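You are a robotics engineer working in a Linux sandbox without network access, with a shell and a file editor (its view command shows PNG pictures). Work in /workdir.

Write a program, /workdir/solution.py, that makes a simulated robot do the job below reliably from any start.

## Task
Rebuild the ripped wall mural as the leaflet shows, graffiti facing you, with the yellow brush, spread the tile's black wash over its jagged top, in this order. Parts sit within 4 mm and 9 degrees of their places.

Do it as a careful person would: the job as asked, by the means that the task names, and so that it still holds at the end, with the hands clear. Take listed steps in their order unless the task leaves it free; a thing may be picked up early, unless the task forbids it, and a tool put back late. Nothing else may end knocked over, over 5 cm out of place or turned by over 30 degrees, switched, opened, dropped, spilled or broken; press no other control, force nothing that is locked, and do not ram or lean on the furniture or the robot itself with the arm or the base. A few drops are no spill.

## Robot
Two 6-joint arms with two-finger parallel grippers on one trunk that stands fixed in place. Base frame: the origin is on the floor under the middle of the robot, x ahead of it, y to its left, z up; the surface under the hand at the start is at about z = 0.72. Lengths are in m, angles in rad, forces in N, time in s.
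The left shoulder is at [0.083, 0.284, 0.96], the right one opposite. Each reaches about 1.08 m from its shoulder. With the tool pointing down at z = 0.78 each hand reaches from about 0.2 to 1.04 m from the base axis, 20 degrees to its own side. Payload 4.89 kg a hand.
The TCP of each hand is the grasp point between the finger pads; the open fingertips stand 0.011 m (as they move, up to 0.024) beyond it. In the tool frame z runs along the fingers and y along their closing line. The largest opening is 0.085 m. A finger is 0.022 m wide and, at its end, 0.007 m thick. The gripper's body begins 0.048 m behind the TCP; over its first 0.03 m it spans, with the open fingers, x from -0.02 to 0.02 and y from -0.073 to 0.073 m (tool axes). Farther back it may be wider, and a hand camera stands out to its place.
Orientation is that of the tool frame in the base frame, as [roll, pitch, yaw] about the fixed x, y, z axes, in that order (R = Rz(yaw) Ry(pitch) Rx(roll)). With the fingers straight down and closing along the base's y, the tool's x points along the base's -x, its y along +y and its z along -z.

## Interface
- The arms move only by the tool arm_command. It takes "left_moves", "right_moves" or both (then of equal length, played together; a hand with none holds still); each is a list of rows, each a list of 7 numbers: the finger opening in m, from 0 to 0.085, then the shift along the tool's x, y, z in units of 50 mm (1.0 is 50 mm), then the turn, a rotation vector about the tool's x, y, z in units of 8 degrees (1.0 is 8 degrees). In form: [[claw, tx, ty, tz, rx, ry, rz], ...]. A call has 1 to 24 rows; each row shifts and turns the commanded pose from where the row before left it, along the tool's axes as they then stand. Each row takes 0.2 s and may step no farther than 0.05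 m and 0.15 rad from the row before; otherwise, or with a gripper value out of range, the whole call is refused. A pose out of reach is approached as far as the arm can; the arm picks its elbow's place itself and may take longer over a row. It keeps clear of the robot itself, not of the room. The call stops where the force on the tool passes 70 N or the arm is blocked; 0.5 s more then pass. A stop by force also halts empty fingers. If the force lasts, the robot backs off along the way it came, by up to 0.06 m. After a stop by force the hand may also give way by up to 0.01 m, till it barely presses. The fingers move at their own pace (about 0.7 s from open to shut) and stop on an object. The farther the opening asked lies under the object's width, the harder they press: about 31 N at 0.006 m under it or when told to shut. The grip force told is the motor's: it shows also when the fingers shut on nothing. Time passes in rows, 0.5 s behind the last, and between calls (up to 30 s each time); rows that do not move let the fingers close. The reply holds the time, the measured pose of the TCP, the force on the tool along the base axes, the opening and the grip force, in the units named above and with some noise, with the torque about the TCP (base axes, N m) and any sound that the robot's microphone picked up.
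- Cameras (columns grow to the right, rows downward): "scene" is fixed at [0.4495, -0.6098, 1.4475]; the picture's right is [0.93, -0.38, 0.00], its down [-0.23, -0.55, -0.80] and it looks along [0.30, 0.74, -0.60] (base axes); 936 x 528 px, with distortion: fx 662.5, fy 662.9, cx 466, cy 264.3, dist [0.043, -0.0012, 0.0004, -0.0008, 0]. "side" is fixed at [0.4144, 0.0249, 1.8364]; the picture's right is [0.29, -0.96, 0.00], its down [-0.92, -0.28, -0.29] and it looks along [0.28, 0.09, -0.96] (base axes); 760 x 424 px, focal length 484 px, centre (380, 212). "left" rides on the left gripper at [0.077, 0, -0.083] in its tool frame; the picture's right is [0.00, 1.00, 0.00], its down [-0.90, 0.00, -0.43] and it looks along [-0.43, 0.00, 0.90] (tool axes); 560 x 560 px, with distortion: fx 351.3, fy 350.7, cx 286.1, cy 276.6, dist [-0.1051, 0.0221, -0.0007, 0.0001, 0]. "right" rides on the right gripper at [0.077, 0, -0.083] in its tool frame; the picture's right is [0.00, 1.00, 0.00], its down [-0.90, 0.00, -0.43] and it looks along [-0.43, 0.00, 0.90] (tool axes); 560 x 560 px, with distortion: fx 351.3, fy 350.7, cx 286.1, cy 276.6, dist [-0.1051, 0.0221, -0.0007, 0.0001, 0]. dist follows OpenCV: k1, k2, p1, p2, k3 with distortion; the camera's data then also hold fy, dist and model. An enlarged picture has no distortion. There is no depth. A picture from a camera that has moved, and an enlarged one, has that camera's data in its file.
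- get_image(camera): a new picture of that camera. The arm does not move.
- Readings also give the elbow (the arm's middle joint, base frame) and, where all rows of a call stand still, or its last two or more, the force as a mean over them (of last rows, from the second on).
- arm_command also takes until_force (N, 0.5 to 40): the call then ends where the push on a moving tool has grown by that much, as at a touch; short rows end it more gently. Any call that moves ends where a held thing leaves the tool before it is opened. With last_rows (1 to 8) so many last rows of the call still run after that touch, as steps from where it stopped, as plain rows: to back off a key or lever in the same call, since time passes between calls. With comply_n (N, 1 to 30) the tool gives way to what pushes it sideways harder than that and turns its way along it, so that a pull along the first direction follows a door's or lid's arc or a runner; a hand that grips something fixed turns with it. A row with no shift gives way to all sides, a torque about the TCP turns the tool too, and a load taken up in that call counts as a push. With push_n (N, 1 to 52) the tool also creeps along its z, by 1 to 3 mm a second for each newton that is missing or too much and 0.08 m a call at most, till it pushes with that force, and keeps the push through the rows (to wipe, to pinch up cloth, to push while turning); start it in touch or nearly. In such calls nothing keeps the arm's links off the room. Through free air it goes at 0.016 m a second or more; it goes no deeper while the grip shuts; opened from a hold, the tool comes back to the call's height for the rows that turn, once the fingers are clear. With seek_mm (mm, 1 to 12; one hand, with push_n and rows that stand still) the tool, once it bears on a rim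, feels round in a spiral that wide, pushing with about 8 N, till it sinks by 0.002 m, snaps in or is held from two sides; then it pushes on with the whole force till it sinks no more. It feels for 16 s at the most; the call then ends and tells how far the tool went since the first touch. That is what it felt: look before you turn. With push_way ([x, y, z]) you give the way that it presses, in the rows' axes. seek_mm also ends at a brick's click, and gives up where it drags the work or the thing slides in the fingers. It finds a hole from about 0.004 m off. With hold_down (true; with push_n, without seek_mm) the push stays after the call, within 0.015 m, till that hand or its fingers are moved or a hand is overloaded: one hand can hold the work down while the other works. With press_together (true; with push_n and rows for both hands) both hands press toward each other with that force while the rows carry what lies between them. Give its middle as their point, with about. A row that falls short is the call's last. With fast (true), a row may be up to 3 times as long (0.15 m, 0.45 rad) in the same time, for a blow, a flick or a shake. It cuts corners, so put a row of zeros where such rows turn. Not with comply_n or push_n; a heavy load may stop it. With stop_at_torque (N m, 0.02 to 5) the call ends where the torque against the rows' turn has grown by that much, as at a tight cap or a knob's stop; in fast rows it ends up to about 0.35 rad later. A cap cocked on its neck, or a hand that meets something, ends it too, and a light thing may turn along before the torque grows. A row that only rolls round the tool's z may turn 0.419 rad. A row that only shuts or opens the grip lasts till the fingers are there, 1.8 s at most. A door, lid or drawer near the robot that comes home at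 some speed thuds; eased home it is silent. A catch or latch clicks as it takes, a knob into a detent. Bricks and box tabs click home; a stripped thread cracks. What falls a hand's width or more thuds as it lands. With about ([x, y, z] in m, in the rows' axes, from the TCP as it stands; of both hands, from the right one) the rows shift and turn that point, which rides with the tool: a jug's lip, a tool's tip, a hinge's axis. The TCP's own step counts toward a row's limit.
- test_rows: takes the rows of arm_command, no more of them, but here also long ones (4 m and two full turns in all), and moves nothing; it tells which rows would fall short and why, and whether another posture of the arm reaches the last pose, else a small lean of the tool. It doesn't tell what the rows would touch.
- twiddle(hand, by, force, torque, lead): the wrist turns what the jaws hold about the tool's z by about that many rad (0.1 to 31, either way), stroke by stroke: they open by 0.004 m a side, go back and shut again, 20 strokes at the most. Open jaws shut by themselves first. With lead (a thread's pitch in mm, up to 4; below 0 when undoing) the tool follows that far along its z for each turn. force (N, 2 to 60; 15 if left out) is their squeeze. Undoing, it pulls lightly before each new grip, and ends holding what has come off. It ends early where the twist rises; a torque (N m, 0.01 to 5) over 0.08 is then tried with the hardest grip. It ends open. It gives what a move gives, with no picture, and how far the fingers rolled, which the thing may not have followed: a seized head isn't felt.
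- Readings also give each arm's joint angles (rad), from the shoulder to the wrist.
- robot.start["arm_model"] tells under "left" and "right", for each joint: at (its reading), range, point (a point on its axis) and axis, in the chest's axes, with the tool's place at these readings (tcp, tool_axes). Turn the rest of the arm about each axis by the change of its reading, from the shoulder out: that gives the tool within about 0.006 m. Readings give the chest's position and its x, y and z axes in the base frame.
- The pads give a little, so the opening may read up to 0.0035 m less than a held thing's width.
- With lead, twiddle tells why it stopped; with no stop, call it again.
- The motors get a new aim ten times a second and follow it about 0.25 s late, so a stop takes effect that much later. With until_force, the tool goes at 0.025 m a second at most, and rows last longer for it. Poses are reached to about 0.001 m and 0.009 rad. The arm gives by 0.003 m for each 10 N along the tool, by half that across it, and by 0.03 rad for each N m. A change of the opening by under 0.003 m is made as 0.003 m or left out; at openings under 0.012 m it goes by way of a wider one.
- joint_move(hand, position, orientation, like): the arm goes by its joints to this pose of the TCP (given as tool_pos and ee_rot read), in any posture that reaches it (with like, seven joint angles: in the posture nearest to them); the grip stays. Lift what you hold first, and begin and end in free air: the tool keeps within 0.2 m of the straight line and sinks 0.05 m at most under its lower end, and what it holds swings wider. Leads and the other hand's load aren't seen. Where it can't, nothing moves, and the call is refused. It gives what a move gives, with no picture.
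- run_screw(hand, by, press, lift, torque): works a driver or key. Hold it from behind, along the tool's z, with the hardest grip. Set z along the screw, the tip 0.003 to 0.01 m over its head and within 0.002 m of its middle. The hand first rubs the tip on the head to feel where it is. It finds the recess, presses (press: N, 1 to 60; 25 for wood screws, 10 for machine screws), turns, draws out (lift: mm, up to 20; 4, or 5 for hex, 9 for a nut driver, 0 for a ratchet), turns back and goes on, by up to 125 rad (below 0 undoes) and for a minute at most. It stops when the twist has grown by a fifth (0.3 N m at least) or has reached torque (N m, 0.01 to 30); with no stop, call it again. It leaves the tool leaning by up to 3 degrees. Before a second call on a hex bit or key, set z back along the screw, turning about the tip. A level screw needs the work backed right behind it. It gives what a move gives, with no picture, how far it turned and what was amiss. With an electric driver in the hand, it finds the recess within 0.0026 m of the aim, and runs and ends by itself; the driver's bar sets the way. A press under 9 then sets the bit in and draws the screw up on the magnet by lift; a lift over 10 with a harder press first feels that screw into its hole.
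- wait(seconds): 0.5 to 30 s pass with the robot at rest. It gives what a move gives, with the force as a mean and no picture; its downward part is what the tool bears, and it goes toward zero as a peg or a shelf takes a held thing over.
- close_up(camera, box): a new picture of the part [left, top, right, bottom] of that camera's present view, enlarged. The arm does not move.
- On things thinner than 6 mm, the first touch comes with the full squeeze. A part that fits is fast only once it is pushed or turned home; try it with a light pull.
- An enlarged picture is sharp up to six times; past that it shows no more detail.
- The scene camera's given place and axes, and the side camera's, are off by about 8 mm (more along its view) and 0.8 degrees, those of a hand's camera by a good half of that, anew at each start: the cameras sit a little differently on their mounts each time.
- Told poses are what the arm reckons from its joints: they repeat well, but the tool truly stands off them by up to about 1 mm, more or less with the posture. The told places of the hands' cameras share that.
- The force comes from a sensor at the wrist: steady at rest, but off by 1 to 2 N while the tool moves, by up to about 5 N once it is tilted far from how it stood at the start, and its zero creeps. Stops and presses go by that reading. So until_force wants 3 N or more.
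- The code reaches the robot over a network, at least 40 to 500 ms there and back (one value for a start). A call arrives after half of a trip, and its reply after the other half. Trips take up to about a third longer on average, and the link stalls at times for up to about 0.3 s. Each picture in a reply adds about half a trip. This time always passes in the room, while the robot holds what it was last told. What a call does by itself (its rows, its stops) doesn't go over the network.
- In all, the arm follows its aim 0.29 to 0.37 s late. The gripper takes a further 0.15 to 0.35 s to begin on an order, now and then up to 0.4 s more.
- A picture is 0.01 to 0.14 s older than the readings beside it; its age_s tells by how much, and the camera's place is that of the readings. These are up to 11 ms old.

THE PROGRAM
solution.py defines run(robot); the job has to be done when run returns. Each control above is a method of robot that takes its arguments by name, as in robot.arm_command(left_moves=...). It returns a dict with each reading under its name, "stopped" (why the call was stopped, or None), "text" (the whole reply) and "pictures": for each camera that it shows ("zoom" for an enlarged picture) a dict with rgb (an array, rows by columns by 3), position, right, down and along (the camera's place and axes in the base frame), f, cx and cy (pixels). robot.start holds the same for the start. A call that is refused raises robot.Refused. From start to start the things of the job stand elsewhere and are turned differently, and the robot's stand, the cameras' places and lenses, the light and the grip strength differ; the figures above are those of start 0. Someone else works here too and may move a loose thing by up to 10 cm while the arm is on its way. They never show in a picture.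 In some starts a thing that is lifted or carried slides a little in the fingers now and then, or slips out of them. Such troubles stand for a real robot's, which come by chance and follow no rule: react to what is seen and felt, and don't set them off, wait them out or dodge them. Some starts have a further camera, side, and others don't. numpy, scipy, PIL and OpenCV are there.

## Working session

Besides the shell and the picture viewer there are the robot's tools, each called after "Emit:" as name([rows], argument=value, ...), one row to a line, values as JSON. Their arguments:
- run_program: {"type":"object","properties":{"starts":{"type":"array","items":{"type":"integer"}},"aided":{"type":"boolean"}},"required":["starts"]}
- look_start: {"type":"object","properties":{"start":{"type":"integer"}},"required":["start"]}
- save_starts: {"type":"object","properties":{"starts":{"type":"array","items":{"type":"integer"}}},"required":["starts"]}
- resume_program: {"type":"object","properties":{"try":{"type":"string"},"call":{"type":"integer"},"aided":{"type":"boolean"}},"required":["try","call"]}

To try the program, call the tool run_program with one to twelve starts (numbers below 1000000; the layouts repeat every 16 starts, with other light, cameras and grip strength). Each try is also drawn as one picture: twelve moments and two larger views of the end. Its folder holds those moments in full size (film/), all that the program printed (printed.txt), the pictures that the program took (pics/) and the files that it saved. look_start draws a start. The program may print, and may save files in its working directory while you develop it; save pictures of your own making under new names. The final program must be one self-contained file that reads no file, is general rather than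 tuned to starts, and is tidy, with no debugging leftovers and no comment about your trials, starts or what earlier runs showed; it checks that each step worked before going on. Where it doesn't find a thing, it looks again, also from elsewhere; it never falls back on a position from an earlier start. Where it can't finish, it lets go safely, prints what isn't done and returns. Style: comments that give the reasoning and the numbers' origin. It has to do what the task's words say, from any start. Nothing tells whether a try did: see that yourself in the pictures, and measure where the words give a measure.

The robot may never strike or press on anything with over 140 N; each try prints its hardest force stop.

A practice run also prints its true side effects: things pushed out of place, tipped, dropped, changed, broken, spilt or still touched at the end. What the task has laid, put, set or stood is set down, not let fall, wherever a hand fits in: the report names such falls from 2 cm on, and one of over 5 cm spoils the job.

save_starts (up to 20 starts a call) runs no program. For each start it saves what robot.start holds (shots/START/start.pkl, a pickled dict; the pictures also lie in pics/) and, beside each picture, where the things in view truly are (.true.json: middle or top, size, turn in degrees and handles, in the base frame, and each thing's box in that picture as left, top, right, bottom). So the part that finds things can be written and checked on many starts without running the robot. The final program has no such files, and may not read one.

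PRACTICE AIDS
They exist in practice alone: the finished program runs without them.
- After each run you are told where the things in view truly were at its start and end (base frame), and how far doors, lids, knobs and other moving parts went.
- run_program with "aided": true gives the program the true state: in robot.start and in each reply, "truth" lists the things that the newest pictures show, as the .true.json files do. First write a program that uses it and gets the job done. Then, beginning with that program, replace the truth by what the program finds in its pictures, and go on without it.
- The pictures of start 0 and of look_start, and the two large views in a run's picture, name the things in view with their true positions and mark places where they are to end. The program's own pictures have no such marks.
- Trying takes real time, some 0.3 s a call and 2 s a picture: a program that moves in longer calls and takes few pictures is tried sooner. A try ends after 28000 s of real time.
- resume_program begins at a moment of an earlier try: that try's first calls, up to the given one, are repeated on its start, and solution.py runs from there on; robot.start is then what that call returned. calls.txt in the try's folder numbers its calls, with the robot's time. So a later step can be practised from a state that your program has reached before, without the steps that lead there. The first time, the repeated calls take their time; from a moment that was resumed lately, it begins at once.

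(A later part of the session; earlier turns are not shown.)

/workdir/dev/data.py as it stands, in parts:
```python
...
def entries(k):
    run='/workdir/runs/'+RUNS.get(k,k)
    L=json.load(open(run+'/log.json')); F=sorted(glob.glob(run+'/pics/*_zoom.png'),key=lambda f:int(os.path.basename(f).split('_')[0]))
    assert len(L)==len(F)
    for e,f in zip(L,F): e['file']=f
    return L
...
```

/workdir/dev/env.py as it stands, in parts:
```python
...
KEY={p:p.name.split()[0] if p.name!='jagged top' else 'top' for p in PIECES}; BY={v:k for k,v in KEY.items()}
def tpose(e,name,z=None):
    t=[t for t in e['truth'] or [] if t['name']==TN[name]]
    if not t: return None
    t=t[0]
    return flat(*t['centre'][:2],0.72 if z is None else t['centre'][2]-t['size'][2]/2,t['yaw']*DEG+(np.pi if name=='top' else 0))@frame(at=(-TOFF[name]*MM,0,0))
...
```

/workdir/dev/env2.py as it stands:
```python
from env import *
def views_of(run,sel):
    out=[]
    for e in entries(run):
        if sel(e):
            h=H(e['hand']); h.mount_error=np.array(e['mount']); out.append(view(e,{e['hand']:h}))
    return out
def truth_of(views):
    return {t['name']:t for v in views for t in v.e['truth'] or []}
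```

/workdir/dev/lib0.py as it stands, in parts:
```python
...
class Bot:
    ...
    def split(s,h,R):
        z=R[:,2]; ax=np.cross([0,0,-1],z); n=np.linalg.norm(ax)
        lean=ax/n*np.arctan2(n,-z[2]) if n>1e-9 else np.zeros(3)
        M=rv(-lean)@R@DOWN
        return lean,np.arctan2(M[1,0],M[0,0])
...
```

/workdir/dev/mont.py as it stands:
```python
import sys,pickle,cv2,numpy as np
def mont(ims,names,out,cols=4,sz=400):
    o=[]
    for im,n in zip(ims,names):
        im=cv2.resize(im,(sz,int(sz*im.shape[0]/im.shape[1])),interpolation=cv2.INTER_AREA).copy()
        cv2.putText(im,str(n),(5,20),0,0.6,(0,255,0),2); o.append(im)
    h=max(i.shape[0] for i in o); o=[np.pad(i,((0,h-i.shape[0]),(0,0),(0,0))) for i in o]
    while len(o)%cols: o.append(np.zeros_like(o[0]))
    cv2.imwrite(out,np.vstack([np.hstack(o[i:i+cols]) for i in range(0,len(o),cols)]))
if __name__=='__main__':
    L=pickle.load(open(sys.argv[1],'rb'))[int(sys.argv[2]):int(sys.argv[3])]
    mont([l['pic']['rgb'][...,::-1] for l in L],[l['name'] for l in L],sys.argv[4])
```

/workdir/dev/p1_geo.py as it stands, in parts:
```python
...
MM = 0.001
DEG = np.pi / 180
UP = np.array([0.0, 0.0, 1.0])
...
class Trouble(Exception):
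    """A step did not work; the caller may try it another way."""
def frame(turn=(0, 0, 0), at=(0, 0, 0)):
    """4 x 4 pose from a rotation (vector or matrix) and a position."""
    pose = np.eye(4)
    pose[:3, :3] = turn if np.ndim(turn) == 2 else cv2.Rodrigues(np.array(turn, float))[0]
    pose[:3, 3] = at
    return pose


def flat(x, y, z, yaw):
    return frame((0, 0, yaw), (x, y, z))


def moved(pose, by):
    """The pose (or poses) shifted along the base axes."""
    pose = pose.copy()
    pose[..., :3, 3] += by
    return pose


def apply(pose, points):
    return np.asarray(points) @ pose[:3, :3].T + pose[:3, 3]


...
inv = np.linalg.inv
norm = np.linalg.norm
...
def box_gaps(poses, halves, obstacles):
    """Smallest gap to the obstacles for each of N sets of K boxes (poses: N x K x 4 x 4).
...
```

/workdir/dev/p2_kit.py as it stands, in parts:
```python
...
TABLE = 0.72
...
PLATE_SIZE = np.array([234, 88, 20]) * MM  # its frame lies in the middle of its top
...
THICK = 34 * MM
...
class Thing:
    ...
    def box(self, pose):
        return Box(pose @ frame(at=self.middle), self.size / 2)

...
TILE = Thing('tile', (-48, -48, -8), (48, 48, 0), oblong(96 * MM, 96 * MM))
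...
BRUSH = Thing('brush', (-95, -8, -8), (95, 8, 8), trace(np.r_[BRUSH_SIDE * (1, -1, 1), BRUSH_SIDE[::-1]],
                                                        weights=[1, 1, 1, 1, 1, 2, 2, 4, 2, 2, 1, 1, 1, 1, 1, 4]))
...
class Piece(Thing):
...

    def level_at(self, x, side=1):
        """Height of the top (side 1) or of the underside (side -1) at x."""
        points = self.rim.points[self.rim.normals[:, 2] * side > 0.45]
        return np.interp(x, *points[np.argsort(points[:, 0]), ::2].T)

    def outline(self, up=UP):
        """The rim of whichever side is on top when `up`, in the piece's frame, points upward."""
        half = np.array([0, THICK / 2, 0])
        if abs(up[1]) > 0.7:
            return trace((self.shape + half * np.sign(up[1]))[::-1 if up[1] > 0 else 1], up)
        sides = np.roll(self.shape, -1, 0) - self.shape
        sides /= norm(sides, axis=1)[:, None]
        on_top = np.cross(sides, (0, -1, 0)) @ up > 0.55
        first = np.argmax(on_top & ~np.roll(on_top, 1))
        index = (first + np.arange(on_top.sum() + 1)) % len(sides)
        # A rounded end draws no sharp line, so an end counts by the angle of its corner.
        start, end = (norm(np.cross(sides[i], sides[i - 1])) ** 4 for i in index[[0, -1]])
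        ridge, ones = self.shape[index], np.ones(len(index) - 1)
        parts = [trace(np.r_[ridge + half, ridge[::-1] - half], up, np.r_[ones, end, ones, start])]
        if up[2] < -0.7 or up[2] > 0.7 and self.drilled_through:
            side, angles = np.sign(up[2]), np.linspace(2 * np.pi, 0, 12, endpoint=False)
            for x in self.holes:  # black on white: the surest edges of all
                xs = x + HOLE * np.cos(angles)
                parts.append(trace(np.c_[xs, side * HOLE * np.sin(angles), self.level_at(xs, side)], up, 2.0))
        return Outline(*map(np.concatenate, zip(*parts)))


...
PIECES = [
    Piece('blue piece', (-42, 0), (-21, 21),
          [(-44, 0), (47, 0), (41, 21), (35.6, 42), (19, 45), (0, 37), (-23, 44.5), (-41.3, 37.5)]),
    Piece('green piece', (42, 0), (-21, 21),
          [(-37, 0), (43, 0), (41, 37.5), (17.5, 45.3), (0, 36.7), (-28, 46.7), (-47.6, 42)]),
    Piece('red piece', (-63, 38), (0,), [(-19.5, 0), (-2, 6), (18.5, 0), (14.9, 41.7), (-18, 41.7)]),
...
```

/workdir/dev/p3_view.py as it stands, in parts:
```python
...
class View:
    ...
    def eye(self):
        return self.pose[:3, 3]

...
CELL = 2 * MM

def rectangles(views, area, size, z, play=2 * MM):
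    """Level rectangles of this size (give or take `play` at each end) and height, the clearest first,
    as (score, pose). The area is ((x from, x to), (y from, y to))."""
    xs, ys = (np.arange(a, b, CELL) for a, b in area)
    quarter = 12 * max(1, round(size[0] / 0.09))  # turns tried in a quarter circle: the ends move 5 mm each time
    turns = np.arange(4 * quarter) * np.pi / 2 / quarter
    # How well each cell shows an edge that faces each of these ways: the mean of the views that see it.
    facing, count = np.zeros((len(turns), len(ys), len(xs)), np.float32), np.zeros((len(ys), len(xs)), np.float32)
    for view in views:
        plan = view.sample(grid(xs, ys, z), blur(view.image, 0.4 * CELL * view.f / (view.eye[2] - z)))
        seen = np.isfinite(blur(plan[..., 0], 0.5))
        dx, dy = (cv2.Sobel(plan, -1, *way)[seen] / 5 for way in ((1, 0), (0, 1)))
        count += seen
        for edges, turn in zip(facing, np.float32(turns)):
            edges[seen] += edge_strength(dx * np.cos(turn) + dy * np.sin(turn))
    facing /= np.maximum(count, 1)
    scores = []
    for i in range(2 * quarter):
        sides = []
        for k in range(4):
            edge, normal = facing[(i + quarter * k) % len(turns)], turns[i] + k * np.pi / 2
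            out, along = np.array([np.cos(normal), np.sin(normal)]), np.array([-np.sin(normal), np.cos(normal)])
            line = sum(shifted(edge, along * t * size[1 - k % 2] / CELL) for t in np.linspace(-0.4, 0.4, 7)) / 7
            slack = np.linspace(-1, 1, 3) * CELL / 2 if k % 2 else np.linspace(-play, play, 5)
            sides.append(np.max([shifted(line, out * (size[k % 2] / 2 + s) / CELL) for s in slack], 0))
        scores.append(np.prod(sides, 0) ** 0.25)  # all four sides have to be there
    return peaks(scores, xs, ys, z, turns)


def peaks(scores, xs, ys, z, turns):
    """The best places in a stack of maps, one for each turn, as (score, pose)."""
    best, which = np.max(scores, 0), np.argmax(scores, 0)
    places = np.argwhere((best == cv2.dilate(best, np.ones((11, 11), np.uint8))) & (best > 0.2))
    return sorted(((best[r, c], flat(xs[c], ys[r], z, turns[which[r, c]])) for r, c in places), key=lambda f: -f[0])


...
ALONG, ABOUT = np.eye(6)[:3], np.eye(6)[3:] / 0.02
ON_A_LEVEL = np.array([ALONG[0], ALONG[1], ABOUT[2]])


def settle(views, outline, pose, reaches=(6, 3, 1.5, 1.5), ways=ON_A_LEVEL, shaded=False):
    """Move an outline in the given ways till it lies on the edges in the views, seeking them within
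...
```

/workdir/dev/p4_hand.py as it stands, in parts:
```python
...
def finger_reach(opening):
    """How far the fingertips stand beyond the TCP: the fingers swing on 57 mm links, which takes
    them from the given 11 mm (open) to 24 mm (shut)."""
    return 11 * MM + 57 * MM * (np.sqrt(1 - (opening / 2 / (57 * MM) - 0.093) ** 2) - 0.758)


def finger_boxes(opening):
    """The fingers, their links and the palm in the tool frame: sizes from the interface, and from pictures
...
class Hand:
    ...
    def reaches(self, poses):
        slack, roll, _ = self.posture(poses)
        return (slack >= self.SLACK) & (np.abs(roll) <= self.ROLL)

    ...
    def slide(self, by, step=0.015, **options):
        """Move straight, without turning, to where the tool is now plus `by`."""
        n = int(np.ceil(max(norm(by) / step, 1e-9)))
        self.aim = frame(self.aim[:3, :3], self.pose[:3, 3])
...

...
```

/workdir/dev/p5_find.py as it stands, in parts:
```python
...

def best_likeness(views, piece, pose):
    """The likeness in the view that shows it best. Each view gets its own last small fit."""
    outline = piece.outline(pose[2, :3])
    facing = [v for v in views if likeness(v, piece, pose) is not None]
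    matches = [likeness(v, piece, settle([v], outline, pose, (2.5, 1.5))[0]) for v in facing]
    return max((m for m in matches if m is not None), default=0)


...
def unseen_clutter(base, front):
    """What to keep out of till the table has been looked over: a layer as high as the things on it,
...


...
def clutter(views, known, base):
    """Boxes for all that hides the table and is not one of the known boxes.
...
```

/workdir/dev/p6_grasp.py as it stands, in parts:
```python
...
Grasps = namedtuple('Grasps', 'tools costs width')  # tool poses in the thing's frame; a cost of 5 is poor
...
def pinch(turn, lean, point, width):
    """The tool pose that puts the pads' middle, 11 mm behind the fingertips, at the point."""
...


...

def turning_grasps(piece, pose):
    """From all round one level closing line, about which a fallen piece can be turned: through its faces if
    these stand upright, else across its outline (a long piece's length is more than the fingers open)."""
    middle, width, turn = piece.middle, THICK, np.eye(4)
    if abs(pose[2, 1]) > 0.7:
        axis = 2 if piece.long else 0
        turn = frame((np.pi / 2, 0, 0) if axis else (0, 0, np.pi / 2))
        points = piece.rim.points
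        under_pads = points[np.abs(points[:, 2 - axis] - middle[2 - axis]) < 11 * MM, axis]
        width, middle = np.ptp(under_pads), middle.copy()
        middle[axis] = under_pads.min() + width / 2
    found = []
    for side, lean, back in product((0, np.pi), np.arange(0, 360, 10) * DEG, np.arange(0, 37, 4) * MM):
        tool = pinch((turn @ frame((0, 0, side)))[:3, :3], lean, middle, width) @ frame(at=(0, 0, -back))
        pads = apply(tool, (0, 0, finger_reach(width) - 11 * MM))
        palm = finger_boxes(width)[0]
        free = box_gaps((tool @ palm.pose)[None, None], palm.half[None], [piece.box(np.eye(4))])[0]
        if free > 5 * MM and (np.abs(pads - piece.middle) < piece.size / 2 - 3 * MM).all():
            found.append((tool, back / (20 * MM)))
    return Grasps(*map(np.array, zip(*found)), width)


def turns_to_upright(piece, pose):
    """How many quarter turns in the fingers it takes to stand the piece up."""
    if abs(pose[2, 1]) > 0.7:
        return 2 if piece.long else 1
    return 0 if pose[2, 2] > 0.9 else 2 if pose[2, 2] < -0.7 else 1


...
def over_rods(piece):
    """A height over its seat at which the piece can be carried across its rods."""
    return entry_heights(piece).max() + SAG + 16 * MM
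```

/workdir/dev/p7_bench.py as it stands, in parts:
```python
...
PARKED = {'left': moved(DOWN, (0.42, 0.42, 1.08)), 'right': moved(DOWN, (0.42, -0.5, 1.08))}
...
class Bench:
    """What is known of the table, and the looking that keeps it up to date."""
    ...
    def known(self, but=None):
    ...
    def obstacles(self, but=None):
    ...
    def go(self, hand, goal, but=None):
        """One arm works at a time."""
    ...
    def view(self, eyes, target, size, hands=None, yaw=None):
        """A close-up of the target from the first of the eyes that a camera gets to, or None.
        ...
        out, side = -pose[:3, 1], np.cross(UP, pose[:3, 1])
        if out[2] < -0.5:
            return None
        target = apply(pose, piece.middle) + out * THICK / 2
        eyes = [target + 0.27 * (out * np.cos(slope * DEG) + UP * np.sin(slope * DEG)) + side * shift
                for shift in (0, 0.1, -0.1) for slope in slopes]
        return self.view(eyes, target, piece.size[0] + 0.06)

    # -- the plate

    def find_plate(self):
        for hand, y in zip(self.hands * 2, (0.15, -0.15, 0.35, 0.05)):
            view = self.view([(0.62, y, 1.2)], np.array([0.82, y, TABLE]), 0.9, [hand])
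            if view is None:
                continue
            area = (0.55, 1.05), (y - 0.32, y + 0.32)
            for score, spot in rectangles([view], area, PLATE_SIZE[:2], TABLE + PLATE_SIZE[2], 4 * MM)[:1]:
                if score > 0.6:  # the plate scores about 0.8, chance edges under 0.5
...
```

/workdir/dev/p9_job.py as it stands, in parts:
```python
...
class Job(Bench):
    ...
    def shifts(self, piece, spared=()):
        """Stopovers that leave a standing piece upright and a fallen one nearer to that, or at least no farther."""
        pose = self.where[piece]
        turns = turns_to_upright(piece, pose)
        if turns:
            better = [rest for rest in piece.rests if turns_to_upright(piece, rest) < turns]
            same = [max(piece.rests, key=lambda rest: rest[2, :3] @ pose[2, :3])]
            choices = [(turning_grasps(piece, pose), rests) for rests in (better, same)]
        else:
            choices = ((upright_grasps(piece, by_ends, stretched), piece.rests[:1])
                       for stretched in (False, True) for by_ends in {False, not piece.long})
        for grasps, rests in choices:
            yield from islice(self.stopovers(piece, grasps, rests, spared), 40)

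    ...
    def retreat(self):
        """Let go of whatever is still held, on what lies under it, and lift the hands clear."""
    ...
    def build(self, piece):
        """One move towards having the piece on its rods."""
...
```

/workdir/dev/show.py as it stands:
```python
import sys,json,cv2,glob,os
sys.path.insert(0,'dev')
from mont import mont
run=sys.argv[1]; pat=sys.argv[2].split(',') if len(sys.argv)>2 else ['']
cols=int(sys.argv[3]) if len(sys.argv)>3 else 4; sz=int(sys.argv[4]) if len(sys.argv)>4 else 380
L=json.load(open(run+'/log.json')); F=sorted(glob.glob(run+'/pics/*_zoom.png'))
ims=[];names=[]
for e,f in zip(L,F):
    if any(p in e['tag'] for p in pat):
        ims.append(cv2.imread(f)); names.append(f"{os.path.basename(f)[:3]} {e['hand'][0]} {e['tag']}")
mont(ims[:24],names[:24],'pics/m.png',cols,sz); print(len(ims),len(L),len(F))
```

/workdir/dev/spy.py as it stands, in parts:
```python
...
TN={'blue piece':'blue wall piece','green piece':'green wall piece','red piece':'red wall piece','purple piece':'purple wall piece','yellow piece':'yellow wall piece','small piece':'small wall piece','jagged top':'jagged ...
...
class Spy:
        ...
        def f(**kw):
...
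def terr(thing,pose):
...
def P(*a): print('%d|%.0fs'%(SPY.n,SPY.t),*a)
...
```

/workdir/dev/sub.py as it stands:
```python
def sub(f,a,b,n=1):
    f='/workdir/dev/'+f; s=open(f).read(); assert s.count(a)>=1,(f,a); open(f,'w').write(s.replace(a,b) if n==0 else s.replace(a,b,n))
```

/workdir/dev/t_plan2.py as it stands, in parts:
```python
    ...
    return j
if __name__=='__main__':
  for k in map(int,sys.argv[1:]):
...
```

```bash
cd /workdir/dev && python3 - <<'E'
from sub import sub
sub('p3_view.py','''def rectangles(views, area, size, z, play=2 * MM):
    """Level rectangles of this size (give or take `play` at each end) and height, the clearest first,
    as (score, pose). The area is ((x from, x to), (y from, y to))."""
    xs, ys = (np.arange(a, b, CELL) for a, b in area)
    quarter = 12 * max(1, round(size[0] / 0.09))  # turns tried in a quarter circle: the ends move 5 mm each time
    turns = np.arange(4 * quarter) * np.pi / 2 / quarter
    # How well each cell shows an edge that faces each of these ways: the mean of the views that see it.
    facing, count''','''def edge_maps(views, xs, ys, z, turns):
    """How well each cell of a level grid shows an edge that faces each of these ways: the mean of the views
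    that see it. They agree only on edges that truly lie at this height."""
    facing, count''')
sub('p3_view.py','''    facing /= np.maximum(count, 1)
    scores = []
''','''    return facing / np.maximum(count, 1)


def rectangles(views, area, size, z, play=2 * MM):
    """Level rectangles of this size (give or take `play` at each end) and height, the clearest first,
    as (score, pose). The area is ((x from, x to), (y from, y to))."""
    xs, ys = (np.arange(a, b, CELL) for a, b in area)
    quarter = 12 * max(1, round(size[0] / 0.09))  # turns tried in a quarter circle: the ends move 5 mm each time
    turns = np.arange(4 * quarter) * np.pi / 2 / quarter
    facing, scores = edge_maps(views, xs, ys, z, turns), []
''')
sub('p2_kit.py','''        on_top = np.cross(sides, (0, -1, 0)) @ up > 0.55
''','''        on_top = np.cross(sides, (0, -1, 0)) @ up > 0.55 * norm(up[::2])
''')
sub('p5_find.py','''def best_likeness(''','''def leanings(piece):
    """Every way in which the piece may lean, with its middle over the origin and its lowest corner at height 0.
    From one to the next its corners rise or sink by about 10 mm."""
    for pitch in np.linspace(-np.pi / 2, np.pi / 2, 19 if piece.long else 9):
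        for roll in np.linspace(0, 2 * np.pi, max(1, round(18 * np.cos(pitch))), endpoint=False):
            pose = frame((0, pitch, 0)) @ frame((roll, 0, 0)) @ frame(at=-piece.middle)
            yield moved(pose, -UP * piece.foot(pose))


def leaning_guesses(views, piece, centre, reach, obstacles):
    """Like guesses, for a piece that leans on something within reach of the centre, with its foot on the table
    or on the plate. Each leaning outline is slid through a stack of edge maps, at every yaw."""
    layer, ways, rim = 6 * MM, np.arange(16) * np.pi / 8, round(0.07 / CELL)
    xs, ys = (c + CELL * np.arange(-round(reach / CELL) - rim, round(reach / CELL) + rim) for c in centre[:2])
    stack = [[cv2.dilate(edges, np.ones((2, 2))) for edges in edge_maps(views, xs, ys, TABLE + layer * i, ways)]
             for i in range(26)]
    yaws, n, found = np.linspace(0, 2 * np.pi, 60 if piece.long else 24, endpoint=False), len(xs) - 2 * rim, []
    for lean, floor in product(leanings(piece), (0, PLATE_SIZE[2])):
        outline = piece.outline(lean[2, :3])
        points, normals = apply(lean, outline.points), outline.normals @ lean[:3, :3].T
        facing = np.arctan2(normals[:, 1], normals[:, 0])
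        outer = np.flatnonzero((outline.weights > 0.1) & (outline.weights < 2))
        quarter = np.round((facing[outer] - facing[outer[len(outer) // 8]]) / (np.pi / 2)) % 4
        sides = [side[np.linspace(0, len(side) - 1, 7).astype(int)[1:-1]]
                 for side in (outer[quarter == k] for k in range(4)) if len(side)]
        levels, scores = np.round((points[:, 2] + floor) / layer).astype(int), []
        for yaw in yaws:
            columns, rows = np.round(apply(flat(0, 0, 0, yaw), points)[:, :2] / CELL).astype(int).T + rim
            way = np.round((facing + yaw) / ways[1]).astype(int) % len(ways)
            scores.append(np.prod([sum(stack[levels[i]][way[i]][rows[i]:rows[i] + n, columns[i]:columns[i] + n]
                                       for i in side) / len(side) for side in sides], 0) ** (1 / len(sides)))
        found += [(score, spot @ lean) for score, spot in peaks(scores, xs[rim:], ys[rim:], TABLE + floor, yaws)[:8]]
    return found


def best_likeness(''')
sub('p2_kit.py','''    def level_at(''','''    def foot(self, pose):
        """The height of its lowest corner."""
        return apply(pose, self.shape)[:, 2].min() - abs(pose[2, 1]) * THICK / 2

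    def level_at(''')
E
cd .. && cat > dev/t_lean.py <<'E'
from env2 import *
V=views_of('023_start6',lambda e:536<e['n']<557); p=BY['top']; T=truth_of(V)['jagged wall top']; print(T)
t0=time.process_time()
F=leaning_guesses(V,p,np.array([0.783,0.081]),0.14,[]); print(len(F),time.process_time()-t0)
F.sort(key=lambda f:-f[0]); ANY=np.r_[ALONG,ABOUT]
for s,pose in F[:25]:
    q,fit=settle(V,p.outline(pose[2,:3]),pose,ways=ANY)
    d=lambda x:'%s tilt %3.0f'%(((apply(x,p.middle)-T['centre'])*1000).round(),np.arccos(x[2,2])/DEG)
    print('%.2f'%s,d(pose),'-> %.2f'%fit,d(q),'foot %.0f'%((p.foot(q)-TABLE)*1000),'like %.2f'%best_likeness(V,p,q))
E
python3 dev/t_lean.py
```

```text
{'name': 'jagged wall top', 'centre': [0.757, 0.137, 0.749], 'size': [0.12, 0.034, 0.056], 'yaw': 82.0, 'tilt': 58, 'foot_top_z': [0.72, 0.778]}Traceback (most recent call last):
  File "/workdir/dev/t_lean.py", line 4, in <module>
    F=leaning_guesses(V,p,np.array([0.783,0.081]),0.14,[]); print(len(F),time.process_time()-t0)
  File "/workdir/dev/p5_find.py", line 48, in leaning_guesses
    scores.append(np.prod([sum(stack[levels[i]][way[i]][rows[i]:rows[i] + n, columns[i]:columns[i] + n]
                           ~~~^^^^^^^^^^^^^^^^^^^^^^^^^^^^^^^^^^^^^^^^^^^^^^^^^^^^^^^^^^^^^^^^^^^^^^^^^
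                               for i in side) / len(side) for side in sides], 0) ** (1 / len(sides)))
                               ^^^^^^^^^^^^^^
  File "/workdir/dev/p5_find.py", line 48, in <genexpr>
    scores.append(np.prod([sum(stack[levels[i]][way[i]][rows[i]:rows[i] + n, columns[i]:columns[i] + n]
                               ~~~~~^^^^^^^^^^^
IndexError: list index out of range
```

```bash
cd /workdir/dev && python3 - <<'E'
from sub import sub
sub('p5_find.py','for i in range(26)]','for i in range(28)]')
sub('p5_find.py','(outline.weights > 0.1) & (outline.weights < 2)','outline.weights < 2')
E
cd .. && python3 dev/t_lean.py
```

```text
{'name': 'jagged wall top', 'centre': [0.757, 0.137, 0.749], 'size': [0.12, 0.034, 0.056], 'yaw': 82.0, 'tilt': 58, 'foot_top_z': [0.72, 0.778]}
3360 11.718226421
0.93 [-110. -110.   36.] tilt  71 -> 0.80 [-107. -108.   37.] tilt  80 foot 2 like -0.12
0.93 [-112. -102.   56.] tilt  71 -> 0.81 [-106. -103.   54.] tilt  79 foot 17 like -0.15
0.93 [ -92. -124.   56.] tilt  71 -> 0.81 [ -91. -118.   62.] tilt  77 foot 32 like -0.03
0.92 [ -78. -176.   56.] tilt  71 -> 0.77 [ -77. -172.   54.] tilt  76 foot 17 like 0.00
0.91 [ -80. -128.   36.] tilt  71 -> 0.67 [ -78. -131.   36.] tilt  73 foot 0 like 0.00
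0.91 [ -78. -126.   56.] tilt  71 -> 0.67 [ -75. -131.   58.] tilt  73 foot 24 like 0.00
0.91 [ -82. -172.   36.] tilt  71 -> 0.80 [ -79. -172.   38.] tilt  75 foot 3 like 0.00
0.90 [  -2. -140.   56.] tilt  71 -> 0.68 [   1. -136.   50.] tilt  71 foot 14 like 0.00
0.90 [  4. -58.  57.] tilt  70 -> 0.60 [  1. -57.  58.] tilt  73 foot 21 like 0.00
0.90 [ -90. -152.   56.] tilt  71 -> 0.81 [ -87. -148.   55.] tilt  78 foot 19 like 0.00
0.90 [ -96. -164.   56.] tilt  71 -> 0.67 [ -98. -166.   56.] tilt  74 foot 20 like -0.06
0.90 [ -92. -168.   36.] tilt  71 -> 0.65 [ -96. -167.   34.] tilt  72 foot -3 like -0.03
0.89 [ -96. -152.   36.] tilt  71 -> 0.62 [ -97. -163.   44.] tilt  78 foot 15 like -0.03
0.89 [ -96. -150.   56.] tilt  71 -> 0.57 [-101. -157.   59.] tilt  79 foot 25 like -0.06
0.89 [-108. -164.   56.] tilt  71 -> 0.62 [-111. -172.   65.] tilt  74 foot 38 like -0.02
0.88 [ -90. -128.   40.] tilt  67 -> 0.70 [ -84. -133.   43.] tilt  67 foot 5 like 0.00
0.88 [ -96. -120.   60.] tilt  67 -> 0.61 [ -92. -127.   58.] tilt  70 foot 19 like -0.04
0.88 [ -96. -122.   40.] tilt  67 -> 0.59 [ -94. -129.   37.] tilt  69 foot -2 like -0.05
0.88 [ 10. -60.  57.] tilt  60 -> 0.81 [  8. -56.  58.] tilt  61 foot 19 like 0.00
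0.88 [ -4. -80.  56.] tilt  71 -> 0.53 [ -3. -77.  48.] tilt  75 foot 10 like 0.16
0.88 [ -94. -134.   60.] tilt  67 -> 0.75 [ -89. -123.   70.] tilt  76 foot 37 like 0.03
0.88 [ -98. -156.   40.] tilt  67 -> 0.69 [-101. -158.   40.] tilt  71 foot 0 like -0.01
0.88 [  6. -44.  60.] tilt  67 -> 0.74 [  2. -51.  59.] tilt  71 foot 20 like 0.00
0.87 [ -88. -128.   60.] tilt  67 -> 0.67 [ -79. -135.   64.] tilt  71 foot 27 like 0.00
0.87 [ -92. -146.   40.] tilt  67 -> 0.79 [ -84. -146.   43.] tilt  79 foot 5 like 0.00
```

```bash
cd /workdir/dev && python3 - <<'E'
from sub import sub
sub('p5_find.py','''        found += [(score, spot @ lean) for score, spot in peaks(scores, xs[rim:], ys[rim:], TABLE + floor, yaws)[:8]]
    return found
''','''        found += [(score, spot @ lean) for score, spot in peaks(scores, xs[rim:], ys[rim:], TABLE + floor, yaws)[:8]]
    poses = np.array([pose for _, pose in sorted(found, key=lambda f: -f[0])]).reshape(-1, 4, 4)
    # Its box is up to 8 mm larger than the piece, and the search is coarse by as much again.
    free = box_gaps((poses @ frame(at=piece.middle))[:, None], piece.size[None] / 2, obstacles) > -0.016
    found = [settle(views, piece.outline(pose[2, :3]), pose, ways=ANY_WAY)[::-1] for pose in poses[free][:60]]
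    return sorted(found, key=lambda f: -f[0])
''')
sub('p3_view.py','''ON_A_LEVEL = np.array([ALONG[0], ALONG[1], ABOUT[2]])
''','''ON_A_LEVEL, ANY_WAY = np.array([ALONG[0], ALONG[1], ABOUT[2]]), np.r_[ALONG, ABOUT]
''')
s=open('p6_grasp.py').read()
a=s.index('def turning_grasps'); b=s.index('def turns_to_upright')
s=s[:a]+'''def turning_grasps(piece, axis, x):
    """From all round one closing line, about which a fallen piece can be turned. The line runs along one of
    the piece's axes, x beside its middle."""
    middle, width = piece.middle + (x, 0, 0), THICK
    if axis != 1:
        points = piece.rim.points
        under_pads = points[np.abs(points[:, 2 - axis] - middle[2 - axis]) < 11 * MM, axis]
        width = np.ptp(under_pads)
        middle[axis] = under_pads.min() + width / 2
    turn, palm, found = frame(np.array([(0, 0, 90), (0, 0, 0), (90, 0, 0)])[axis] * DEG), finger_boxes(width)[0], []
    for side, lean, back in product((0, np.pi), np.arange(0, 360, 10) * DEG, np.arange(0, 37, 4) * MM):
        tool = pinch((turn @ frame((0, 0, side)))[:3, :3], lean, middle, width) @ frame(at=(0, 0, -back))
        pads = apply(tool, (0, 0, finger_reach(width) - 11 * MM))
        free = box_gaps((tool @ palm.pose)[None, None], palm.half[None], [piece.box(np.eye(4))])[0]
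        if free > 5 * MM and (np.abs(pads - piece.middle) < piece.size / 2 - 3 * MM).all():
            found.append((tool, back / (20 * MM)))
    return Grasps(*map(np.array, zip(*found)), width)


'''+s[b:]
open('p6_grasp.py','w').write(s)
sub('p9_job.py','''            choices = [(turning_grasps(piece, pose), rests) for rests in (better, same)]
''','''            # A long piece's length is more than the fingers open; they close across it, if need be near an end.
            lines = product((0, -0.3, 0.3), (1, 2)) if piece.long else product((0,), (1, 0, 2))
            choices = ((turning_grasps(piece, axis, x * piece.size[0]), rests)
                       for rests, (x, axis) in product((better, same), lines) if abs(pose[2, axis]) < 0.75)
''')
sub('p7_bench.py','''    # -- the plate
''','''    def views_round(self, target, size, height):
        """Close-ups from above and from four sides."""
        ring = np.array([(0, 0, 1), (-0.3, -0.3, 1), (0.2, -0.3, 1), (0.2, 0.3, 1), (-0.3, 0.3, 1)]) * height
        return [view for eye in target + ring
                if (view := self.view(eye - np.outer((0, 0.05, 0.1), (1, 0, 0)), target, size))]

    # -- the plate
''')
E
cat > ex_drop.py <<'E'


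# ==== experiment: let pieces go near the plate, record what that looks like, recover with the truth's help
rng=np.random.default_rng(int(time.time())); DROPS=Counter(); LAST={}; PER=2
_mount=Job.mount
def mount(self,hand,piece,held):
    if DROPS[piece]>=PER: return _mount(self,hand,piece,held)
    DROPS[piece]+=1
    goal=moved(self.base@piece.seat,UP*over_rods(piece))@inv(held)
    a=rng.uniform(-np.pi*0.6,np.pi*0.6); d=rng.uniform(0.02,0.09)
    at=moved(goal,(-d*np.cos(a),d*np.sin(a),0))
    if not hand.reaches(at[None])[0]: at=moved(goal,(-d,0,0))
    self.go(hand,at); hand.opening=hand.width+0.02
    hand.slide((goal-at)[:3,3]*0.5,0.01); hand.load=None
    LAST[piece]=(hand.pose@held)[:3,3]; P('DROP',piece.name,(apply(inv(self.base),LAST[piece])*1000).round())
    raise Trouble('dropped')
Job.mount=mount
_survey=Bench.survey
def survey(self):
    _survey(self)
    if not hasattr(self,'fixtures'): self.fixtures=self.clutter
    for piece in [p for p in PIECES if p in LAST and p not in self.built and (p not in self.where or p in self.unsure or DROPS[p,'seen']<DROPS[p])]:
        t=SPY.truth[TN[piece.name]]; c=np.array(t['centre']); P('TRUTH',piece.name,(apply(inv(self.base),c)*1000).round(),t['yaw'],t['tilt'],t['foot_top_z'],'found' if piece in self.where else 'NOT FOUND')
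        good=piece in self.where and norm(apply(self.where[piece],piece.middle)-c)<0.006 and abs(np.arccos(self.where[piece][2,2])/DEG-t['tilt'])<6
        DROPS[piece,'seen']=DROPS[piece]
        if good and piece not in self.unsure: continue
        old=self.where.pop(piece,None); keep=self.clutter; self.clutter=keep+unseen_clutter(self.base,self.front)[:1]
        SPY.stack.append('wide:%s:%.3f:%.3f'%(piece.name.split()[0],*LAST[piece][:2])); self.views_round(np.r_[LAST[piece][:2],0.75],0.34,0.36); SPY.stack.pop()
        SPY.stack.append('near:'+piece.name.split()[0]); V=self.views_round(c+rng.uniform(-.005,.005,3),0.2,0.28); SPY.stack.pop()
        self.clutter=keep
        if good: self.where[piece]=old; continue
        F=leaning_guesses(V,piece,c,0.03,self.known())
        for i,(fit,pose) in enumerate(F):
            if norm(apply(pose,piece.middle)-c)<0.008:
                P('LEANING rank',i,'fit %.2f best %.2f'%(fit,F[0][0]),terr(piece,pose),'up',pose[2,:3].round(2),'foot %.0f'%((piece.foot(pose)-TABLE)*1000))
                self.where[piece]=pose; self.unsure.add(piece)
                self.clutter=self.fixtures
                break
        else: P('NO LEANING FIT')
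Bench.survey=survey
def persist(self,step,done):
    stale=not self.surveys; bad=0
    for attempt in range(16):
        try:
            if stale: self.survey()
            step(); stale=False
        except Trouble as trouble:
            P(f'{trouble}; looking again'); self.retreat(); stale=True
            bad+='no hand' in str(trouble) or 'not found' in str(trouble)
            if bad>1: break
        if done(): return
    raise Trouble('stuck')
Job.persist=persist
def work(self):
    self.find_plate()
    for piece in PIECES: self.persist(lambda: self.build(piece), lambda: piece in self.built)
Job.work=work
E
cd .. && python3 dev/build.py spy ex_drop && python3 dev/t_plan2.py 0 7
```

```text
1869 lines
0 blu:l1.6/40 gre:r2.2/30 red:l0.0/-0 pur:l0.0/-0 yel:l0.0/-0 sma:r1.8/30>r0.6/-0 top:l0.0/-0 [('l', 1.5, True), ('r', 1.5, True)] 3.8
7 blu:l1.6/40 gre:r1.7/30 red:l0.0/-0 pur:l1.9/10 yel:l0.0/-0 sma:r0.6/-0 top:l0.0/-0 [('l', 1.5, True), ('r', 1.5, True)] 2.8
```

Emit:
run_program(starts=[7,9], aided=true)

```text
start 7: the program ran to its end; ended at 501 s after 207 calls; force stops 0; side effects: none; picture: runs/024_start7/film.png
truly, at the start (base frame, m): blue wall piece middle [0.767, -0.156, 0.743], turned 11.0 degrees; green wall piece middle [0.717, 0.196, 0.744], turned -60.0 degrees; red wall piece middle [0.656, -0.149, 0.741], turned 77.0 degrees; purple wall piece middle [0.915, 0.095, 0.741], turned -83.0 degrees; yellow wall piece middle [0.596, 0.302, 0.741], turned 121.0 degrees; small wall piece middle [0.827, -0.284, 0.736], turned 108.0 degrees; jagged wall top middle [0.852, 0.301, 0.748], turned 57.0 degrees; yellow brush middle [0.661, 0.015, 0.744], turned -82.0 degrees; wash tile middle [0.65, -0.25, 0.724], turned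 -87.0 degrees; brush rest middle [0.659, 0.025, 0.732], turned -82.0 degrees; mould plate middle [0.71, -0.392, 0.75], turned -90.0 degrees; mould plate middle [0.71, -0.436, 0.75], turned -90.0 degrees
truly, at the end (base frame, m): blue wall piece middle [0.787, 0.065, 0.763], turned -90.0 degrees; green wall piece middle [0.679, 0.219, 0.744], turned -90.0 degrees; red wall piece middle [0.656, -0.149, 0.741], turned 77.0 degrees; purple wall piece middle [0.738, 0.299, 0.741], turned -90.0 degrees; yellow wall piece middle [0.596, 0.302, 0.741], turned 121.0 degrees; small wall piece middle [0.827, -0.284, 0.736], turned 108.0 degrees; jagged wall top middle [0.852, 0.301, 0.748], turned 57.0 degrees; yellow brush middle [0.661, 0.015, 0.744], turned -82.0 degrees; mould plate middle [0.71, -0.48, 0.75], turned -90.0 degrees; mould plate middle [0.71, -0.524, 0.75], turned -90.0 degrees; mould plate middle [0.71, -0.436, 0.75], turned -90.0 degrees; mould plate middle [0.71, -0.568, 0.75], turned -90.0 degrees
28|75s cal True [0.8196 0.021 ] -89.82 [[-4.1, -3.7, -6.3], [-1.2, 5.3, -4.4]] 25 cpu 1
65|166s survey 37 cpu 16 192 blue[0.1 1.7 0.0|-0.0] green[-1.2 -0.2 0.0|-0.0] red[2.0 0.4 0.0|0.4] purple[-1.4 -1.0 0.0|-0.5] yellow[0.5 -0.2 0.0|-0.3] small[2.4 -0.7 0.0|0.5] jagged[-0.3 -0.6 0.0|0.8] tile[-1.7 0.5 4.0|90.4] brush[0.5 -0.6 0.0|-0.0]
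    81 ['build:blue'] ['heard: thud']
81|214s DROP blue piece [-43. -22. 133.]
82|215s the blue piece is not in the fingers any more; looking again
106|262s survey 23 cpu 11 168 blueNone green[-1.1 -0.4 0.0|-0.3] red[1.6 -0.1 0.0|0.3] purple[-1.4 -1.0 0.0|-0.3] yellow[0.7 0.0 0.0|-0.3] small[2.1 -1.0 0.0|0.2] jagged[-0.2 -1.0 0.0|0.8] tile[-1.2 0.9 4.0|90.3] brush[0.1 -0.1 0.0|-0.1]
106|262s TRUTH blue piece [-44. -32.  23.] -90.0 0 [0.74, 0.786] NOT FOUND
126|301s LEANING rank 0 fit 0.88 best 0.88 [-0.5 -0.1 -1.3|0.3] up [0.   0.01 1.  ] foot 18
126|301s purple l c0.0 lean-0 FERRY [0.74 0.3 ] w34
143|353s green l c0.0 lean-0 FERRY [0.68 0.22] w34
160|394s no hand gets at the blue piece; looking again
184|441s survey 23 cpu 10 202 blueNone green[-0.7 -0.2 0.0|0.1] red[1.8 0.4 0.0|0.4] purple[-0.8 -0.6 0.0|0.0] yellow[0.3 -0.3 0.0|-0.3] small[2.8 -0.8 0.0|0.3] jagged[-0.2 -0.4 0.0|0.6] tile[-1.9 0.5 4.0|90.4] brush[-0.8 -0.3 0.0|0.1]
184|441s TRUTH blue piece [-44. -32.  23.] -90.0 0 [0.74, 0.786] NOT FOUND
204|485s LEANING rank 0 fit 0.88 best 0.88 [-0.4 -0.2 -0.9|0.3] up [0.   0.01 1.  ] foot 19
204|485s no hand gets at the blue piece; looking again
Gave up: stuck. Not done: mounting the blue piece, mounting the green piece, mounting the red piece, mounting the purple piece, mounting the yellow piece, mounting the small piece, mounting the jagged top, the wash
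207|501s end

start 9: the program ran to its end; ended at 504 s after 236 calls; force stops 0; side effects: none; picture: runs/024_start9/film.png
truly, at the start (base frame, m): blue wall piece middle [0.849, -0.027, 0.743], turned -90.0 degrees; green wall piece middle [0.815, 0.324, 0.744], turned -68.0 degrees; red wall piece middle [0.596, -0.03, 0.741], turned -10.0 degrees; purple wall piece middle [0.739, 0.224, 0.741], turned -108.0 degrees; yellow wall piece middle [0.949, 0.428, 0.741], turned 169.0 degrees; small wall piece middle [0.664, -0.066, 0.736], turned 147.0 degrees; jagged wall top middle [0.588, 0.276, 0.748], turned 99.0 degrees; yellow brush middle [0.651, 0.101, 0.744], turned -78.0 degrees; wash tile middle [0.6, -0.2, 0.724], turned -87.0 degrees; mould plate middle [0.66, -0.342, 0.75], turned -90.0 degrees; mould plate middle [0.66, -0.386, 0.75], turned -90.0 degrees; mould plate middle [0.66, -0.43, 0.75], turned -90.0 degrees; plate holder middle [0.66, -0.43, 0.727], turned -90.0 degrees; mould plate middle [0.66, -0.474, 0.75], turned -90.0 degrees; brush rest middle [0.649, 0.11, 0.732], turned -78.0 degrees
truly, at the end (base frame, m): blue wall piece middle [0.743, 0.105, 0.763], turned -81.0 degrees; green wall piece middle [0.815, 0.324, 0.744], turned -68.0 degrees; red wall piece middle [0.596, -0.03, 0.741], turned -10.0 degrees; purple wall piece middle [0.721, 0.271, 0.741], turned -90.0 degrees; yellow wall piece middle [0.949, 0.428, 0.741], turned 169.0 degrees; small wall piece middle [0.664, -0.066, 0.736], turned 147.0 degrees; jagged wall top middle [0.588, 0.276, 0.748], turned 99.0 degrees; yellow brush middle [0.651, 0.101, 0.744], turned -78.0 degrees; mould plate middle [0.66, -0.518, 0.75], turned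 -90.0 degrees; mould plate middle [0.66, -0.474, 0.75], turned -90.0 degrees; mould plate middle [0.66, -0.43, 0.75], turned -90.0 degrees; mould plate middle [0.66, -0.386, 0.75], turned -90.0 degrees; plate holder middle [0.66, -0.43, 0.727], turned -90.0 degrees; mould plate middle [0.66, -0.342, 0.75], turned -90.0 degrees
28|69s cal True [0.7696 0.0705] -90.12 [[-4.3, 4.8, -2.6], [-3.0, 2.1, -4.6]] 25 cpu 1
61|133s survey 33 cpu 17 201 blue[-0.7 -0.6 0.0|0.2] green[-1.0 0.0 0.0|-0.4] red[-0.2 0.1 0.0|-0.3] purple[0.1 0.6 0.0|0.1] yellow[0.3 0.9 0.0|0.2] small[1.1 -0.3 0.0|-0.5] jagged[-0.3 0.2 0.0|0.2] tile[-1.2 -0.0 4.0|-179.8] brush[0.2 0.1 0.0|0.2]
74|160s DROP blue piece [-44. -21. 133.]
75|161s the blue piece is not in the fingers any more; looking again
97|197s survey 21 cpu 11 161 blueNone green[-1.1 0.2 0.0|-0.0] red[0.1 0.2 0.0|-0.9] purple[-0.1 0.6 0.0|-0.0] yellow[0.5 0.7 0.0|-0.0] small[0.3 -0.1 0.0|-0.4] jagged[-0.6 0.3 0.0|0.5] tile[-0.4 0.4 4.0|-179.7] brush[-0.1 0.0 0.0|0.6]
97|197s TRUTH blue piece [-34. -27.  23.] -81.0 0 [0.74, 0.786] NOT FOUND
117|235s LEANING rank 0 fit 0.86 best 0.86 [-0.7 1.5 -1.2|0.2] up [-0.    0.01  1.  ] foot 18
117|235s purple l c0.0 lean-0 FERRY [0.69 0.23] w34
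   STOP 127 ['build:blue'] stopped in row 5 (left hand): the held thing left the tool; the commanded pose is now the measured one
128|268s the purple piece is not in the fingers any more; looking again
153|311s survey 24 cpu 22 195 blueNone green[-0.9 0.1 0.0|-0.2] red[-0.5 0.4 0.0|-0.5] purple[-0.4 0.1 0.0|-0.1] yellow[0.4 0.9 0.0|-0.2] small[1.1 -0.4 0.0|-0.3] jagged[-0.4 0.1 0.0|0.5] tile[-1.6 -0.2 4.0|-179.8] brush[-0.4 -0.4 0.0|0.5]
153|311s TRUTH blue piece [-34. -27.  23.] -81.0 0 [0.74, 0.786] NOT FOUND
173|359s LEANING rank 0 fit 0.84 best 0.84 [-0.6 1.2 -1.5|0.1] up [-0.    0.01  1.  ] foot 18
173|359s purple l c0.0 lean-0 FERRY [0.72 0.27] w34
190|407s no hand gets at the blue piece; looking again
213|449s survey 22 cpu 10 172 blueNone green[-0.8 0.1 0.0|-0.4] red[-0.3 0.2 0.0|-0.3] purple[-0.3 0.0 0.0|-0.6] yellow[-0.0 0.7 0.0|0.2] small[1.1 -0.1 0.0|-0.5] jagged[-0.3 0.3 0.0|0.1] tile[-1.4 -0.2 4.0|-179.9] brush[-0.3 -0.3 0.0|0.6]
213|449s TRUTH blue piece [-34. -27.  23.] -81.0 0 [0.74, 0.786] NOT FOUND
233|488s LEANING rank 0 fit 0.84 best 0.84 [-0.7 1.3 -1.5|0.2] up [-0.    0.01  1.  ] foot 18
233|488s no hand gets at the blue piece; looking again
Gave up: stuck. Not done: mounting the blue piece, mounting the green piece, mounting the red piece, mounting the purple piece, mounting the yellow piece, mounting the small piece, mounting the jagged top, the wash
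236|504s end
```

```bash
cd /workdir && cat > dev/t_lean.py <<'E'
from env2 import *
from itertools import groupby
class R: Refused=KeyError
def cases(run):
    E=entries(run); k=int(run.split('start')[1]); r=R(); r.start=pickle.load(open(f'shots/{k%16}/start.pkl','rb')); j=Job(r)
    first=[]
    for e in E:
        if e['tag']=='survey' and len(first)<10: first.append(e['n'])
    V=views_of(run,lambda e:e['n'] in first); T=truth_of(V); j.base=np.array(V[0].e['base']); e=dict(truth=list(T.values()))
    for p in PIECES: j.where[p]=tpose(e,KEY[p])
    j.where[TILE]=flat(*T['wash tile']['centre'][:2],0.728,T['wash tile']['yaw']*DEG)
    j.home=j.where[BRUSH]=flat(*T['yellow brush']['centre'],T['yellow brush']['yaw']*DEG)
    j.clutter,j.front=clutter(V,j.known(),j.base)
    for h in j.hands: h.aim=h.pose=PARKED[h.side]
    seen=set()
    for tag,g in groupby(E,lambda e:e['tag'].split()[-1]):
        g=list(g)
        for e in g: T.update({t['name']:t for t in e['truth'] or []})
        if tag.startswith(('wide','near')):
            ns=[e['n'] for e in g]; name=tag.split(':')[1]; name='top' if name=='jagged' else name; p=BY[name]; t=T[TN[name]]
            key=(tag[:4],name,tuple(t['centre']))
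            if key in seen: continue
            seen.add(key)
            for q in PIECES:
                j.where[q]=j.base@q.seat if PIECES.index(q)<PIECES.index(p) else tpose(dict(truth=list(T.values())),KEY[q])
            j.built=PIECES[:PIECES.index(p)]; j.where.pop(p)
            yield j,p,t,tag,views_of(run,lambda e:e['n'] in ns)
def err(p,t,x): return '%s tilt %+.0f'%(((apply(x,p.middle)-t['centre'])*1000).round().astype(int),np.arccos(np.clip(x[2,2],-1,1))/DEG-t['tilt'])
if __name__=='__main__':
  for run in sys.argv[1:]:
    for j,p,t,tag,V in cases(run):
        wide=tag.startswith('wide'); c=np.array([float(x) for x in tag.split(':')[2:]]) if wide else np.array(t['centre'])
        t0=time.process_time(); F=leaning_guesses(V,p,c,0.14 if wide else 0.03,j.obstacles())
        good=[i for i,(f,x) in enumerate(F) if norm(apply(x,p.middle)-t['centre'])<0.008]; bad=[i for i in range(len(F)) if norm(apply(F[i][1],p.middle)-t['centre'])>0.02]
        print(run,V[0].e['n'],tag[:4],KEY[p],len(V),(apply(inv(j.base),t['centre'])*1000).round().astype(int),'tilt',t['tilt'],'| good',(good[0],round(F[good[0]][0],2),err(p,t,F[good[0]][1])) if good else None,'| bad',(bad[0],round(F[bad[0]][0],2),err(p,t,F[bad[0]][1])) if bad else None,'%.0fs'%(time.process_time()-t0),flush=True)
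E
python3 dev/t_lean.py 024_start7 024_start9; python3 dev/show.py runs/024_start7 wide,near 5 330
```

```text
024_start7 108 wide blue 5 [-44 -32  23] tilt 0 | good (0, 0.82, '[ 0  0 -1] tilt +0') | bad (4, 0.62, '[139 125   5] tilt +111') 12s
024_start7 118 near blue 5 [-44 -32  23] tilt 0 | good (0, 0.88, '[ 0  0 -2] tilt +0') | bad (53, 0.34, '[-7  3 26] tilt +56') 5s
024_start9 99 wide blue 5 [-34 -27  23] tilt 0 | good (0, 0.82, '[ 1  1 -2] tilt +0') | bad (3, 0.79, '[ 138 -111    6] tilt +118') 12s
024_start9 109 near blue 5 [-34 -27  23] tilt 0 | good (0, 0.86, '[ 1  1 -2] tilt +1') | bad (33, 0.39, '[-2 24 -2] tilt +4') 5s
20 75 75
```

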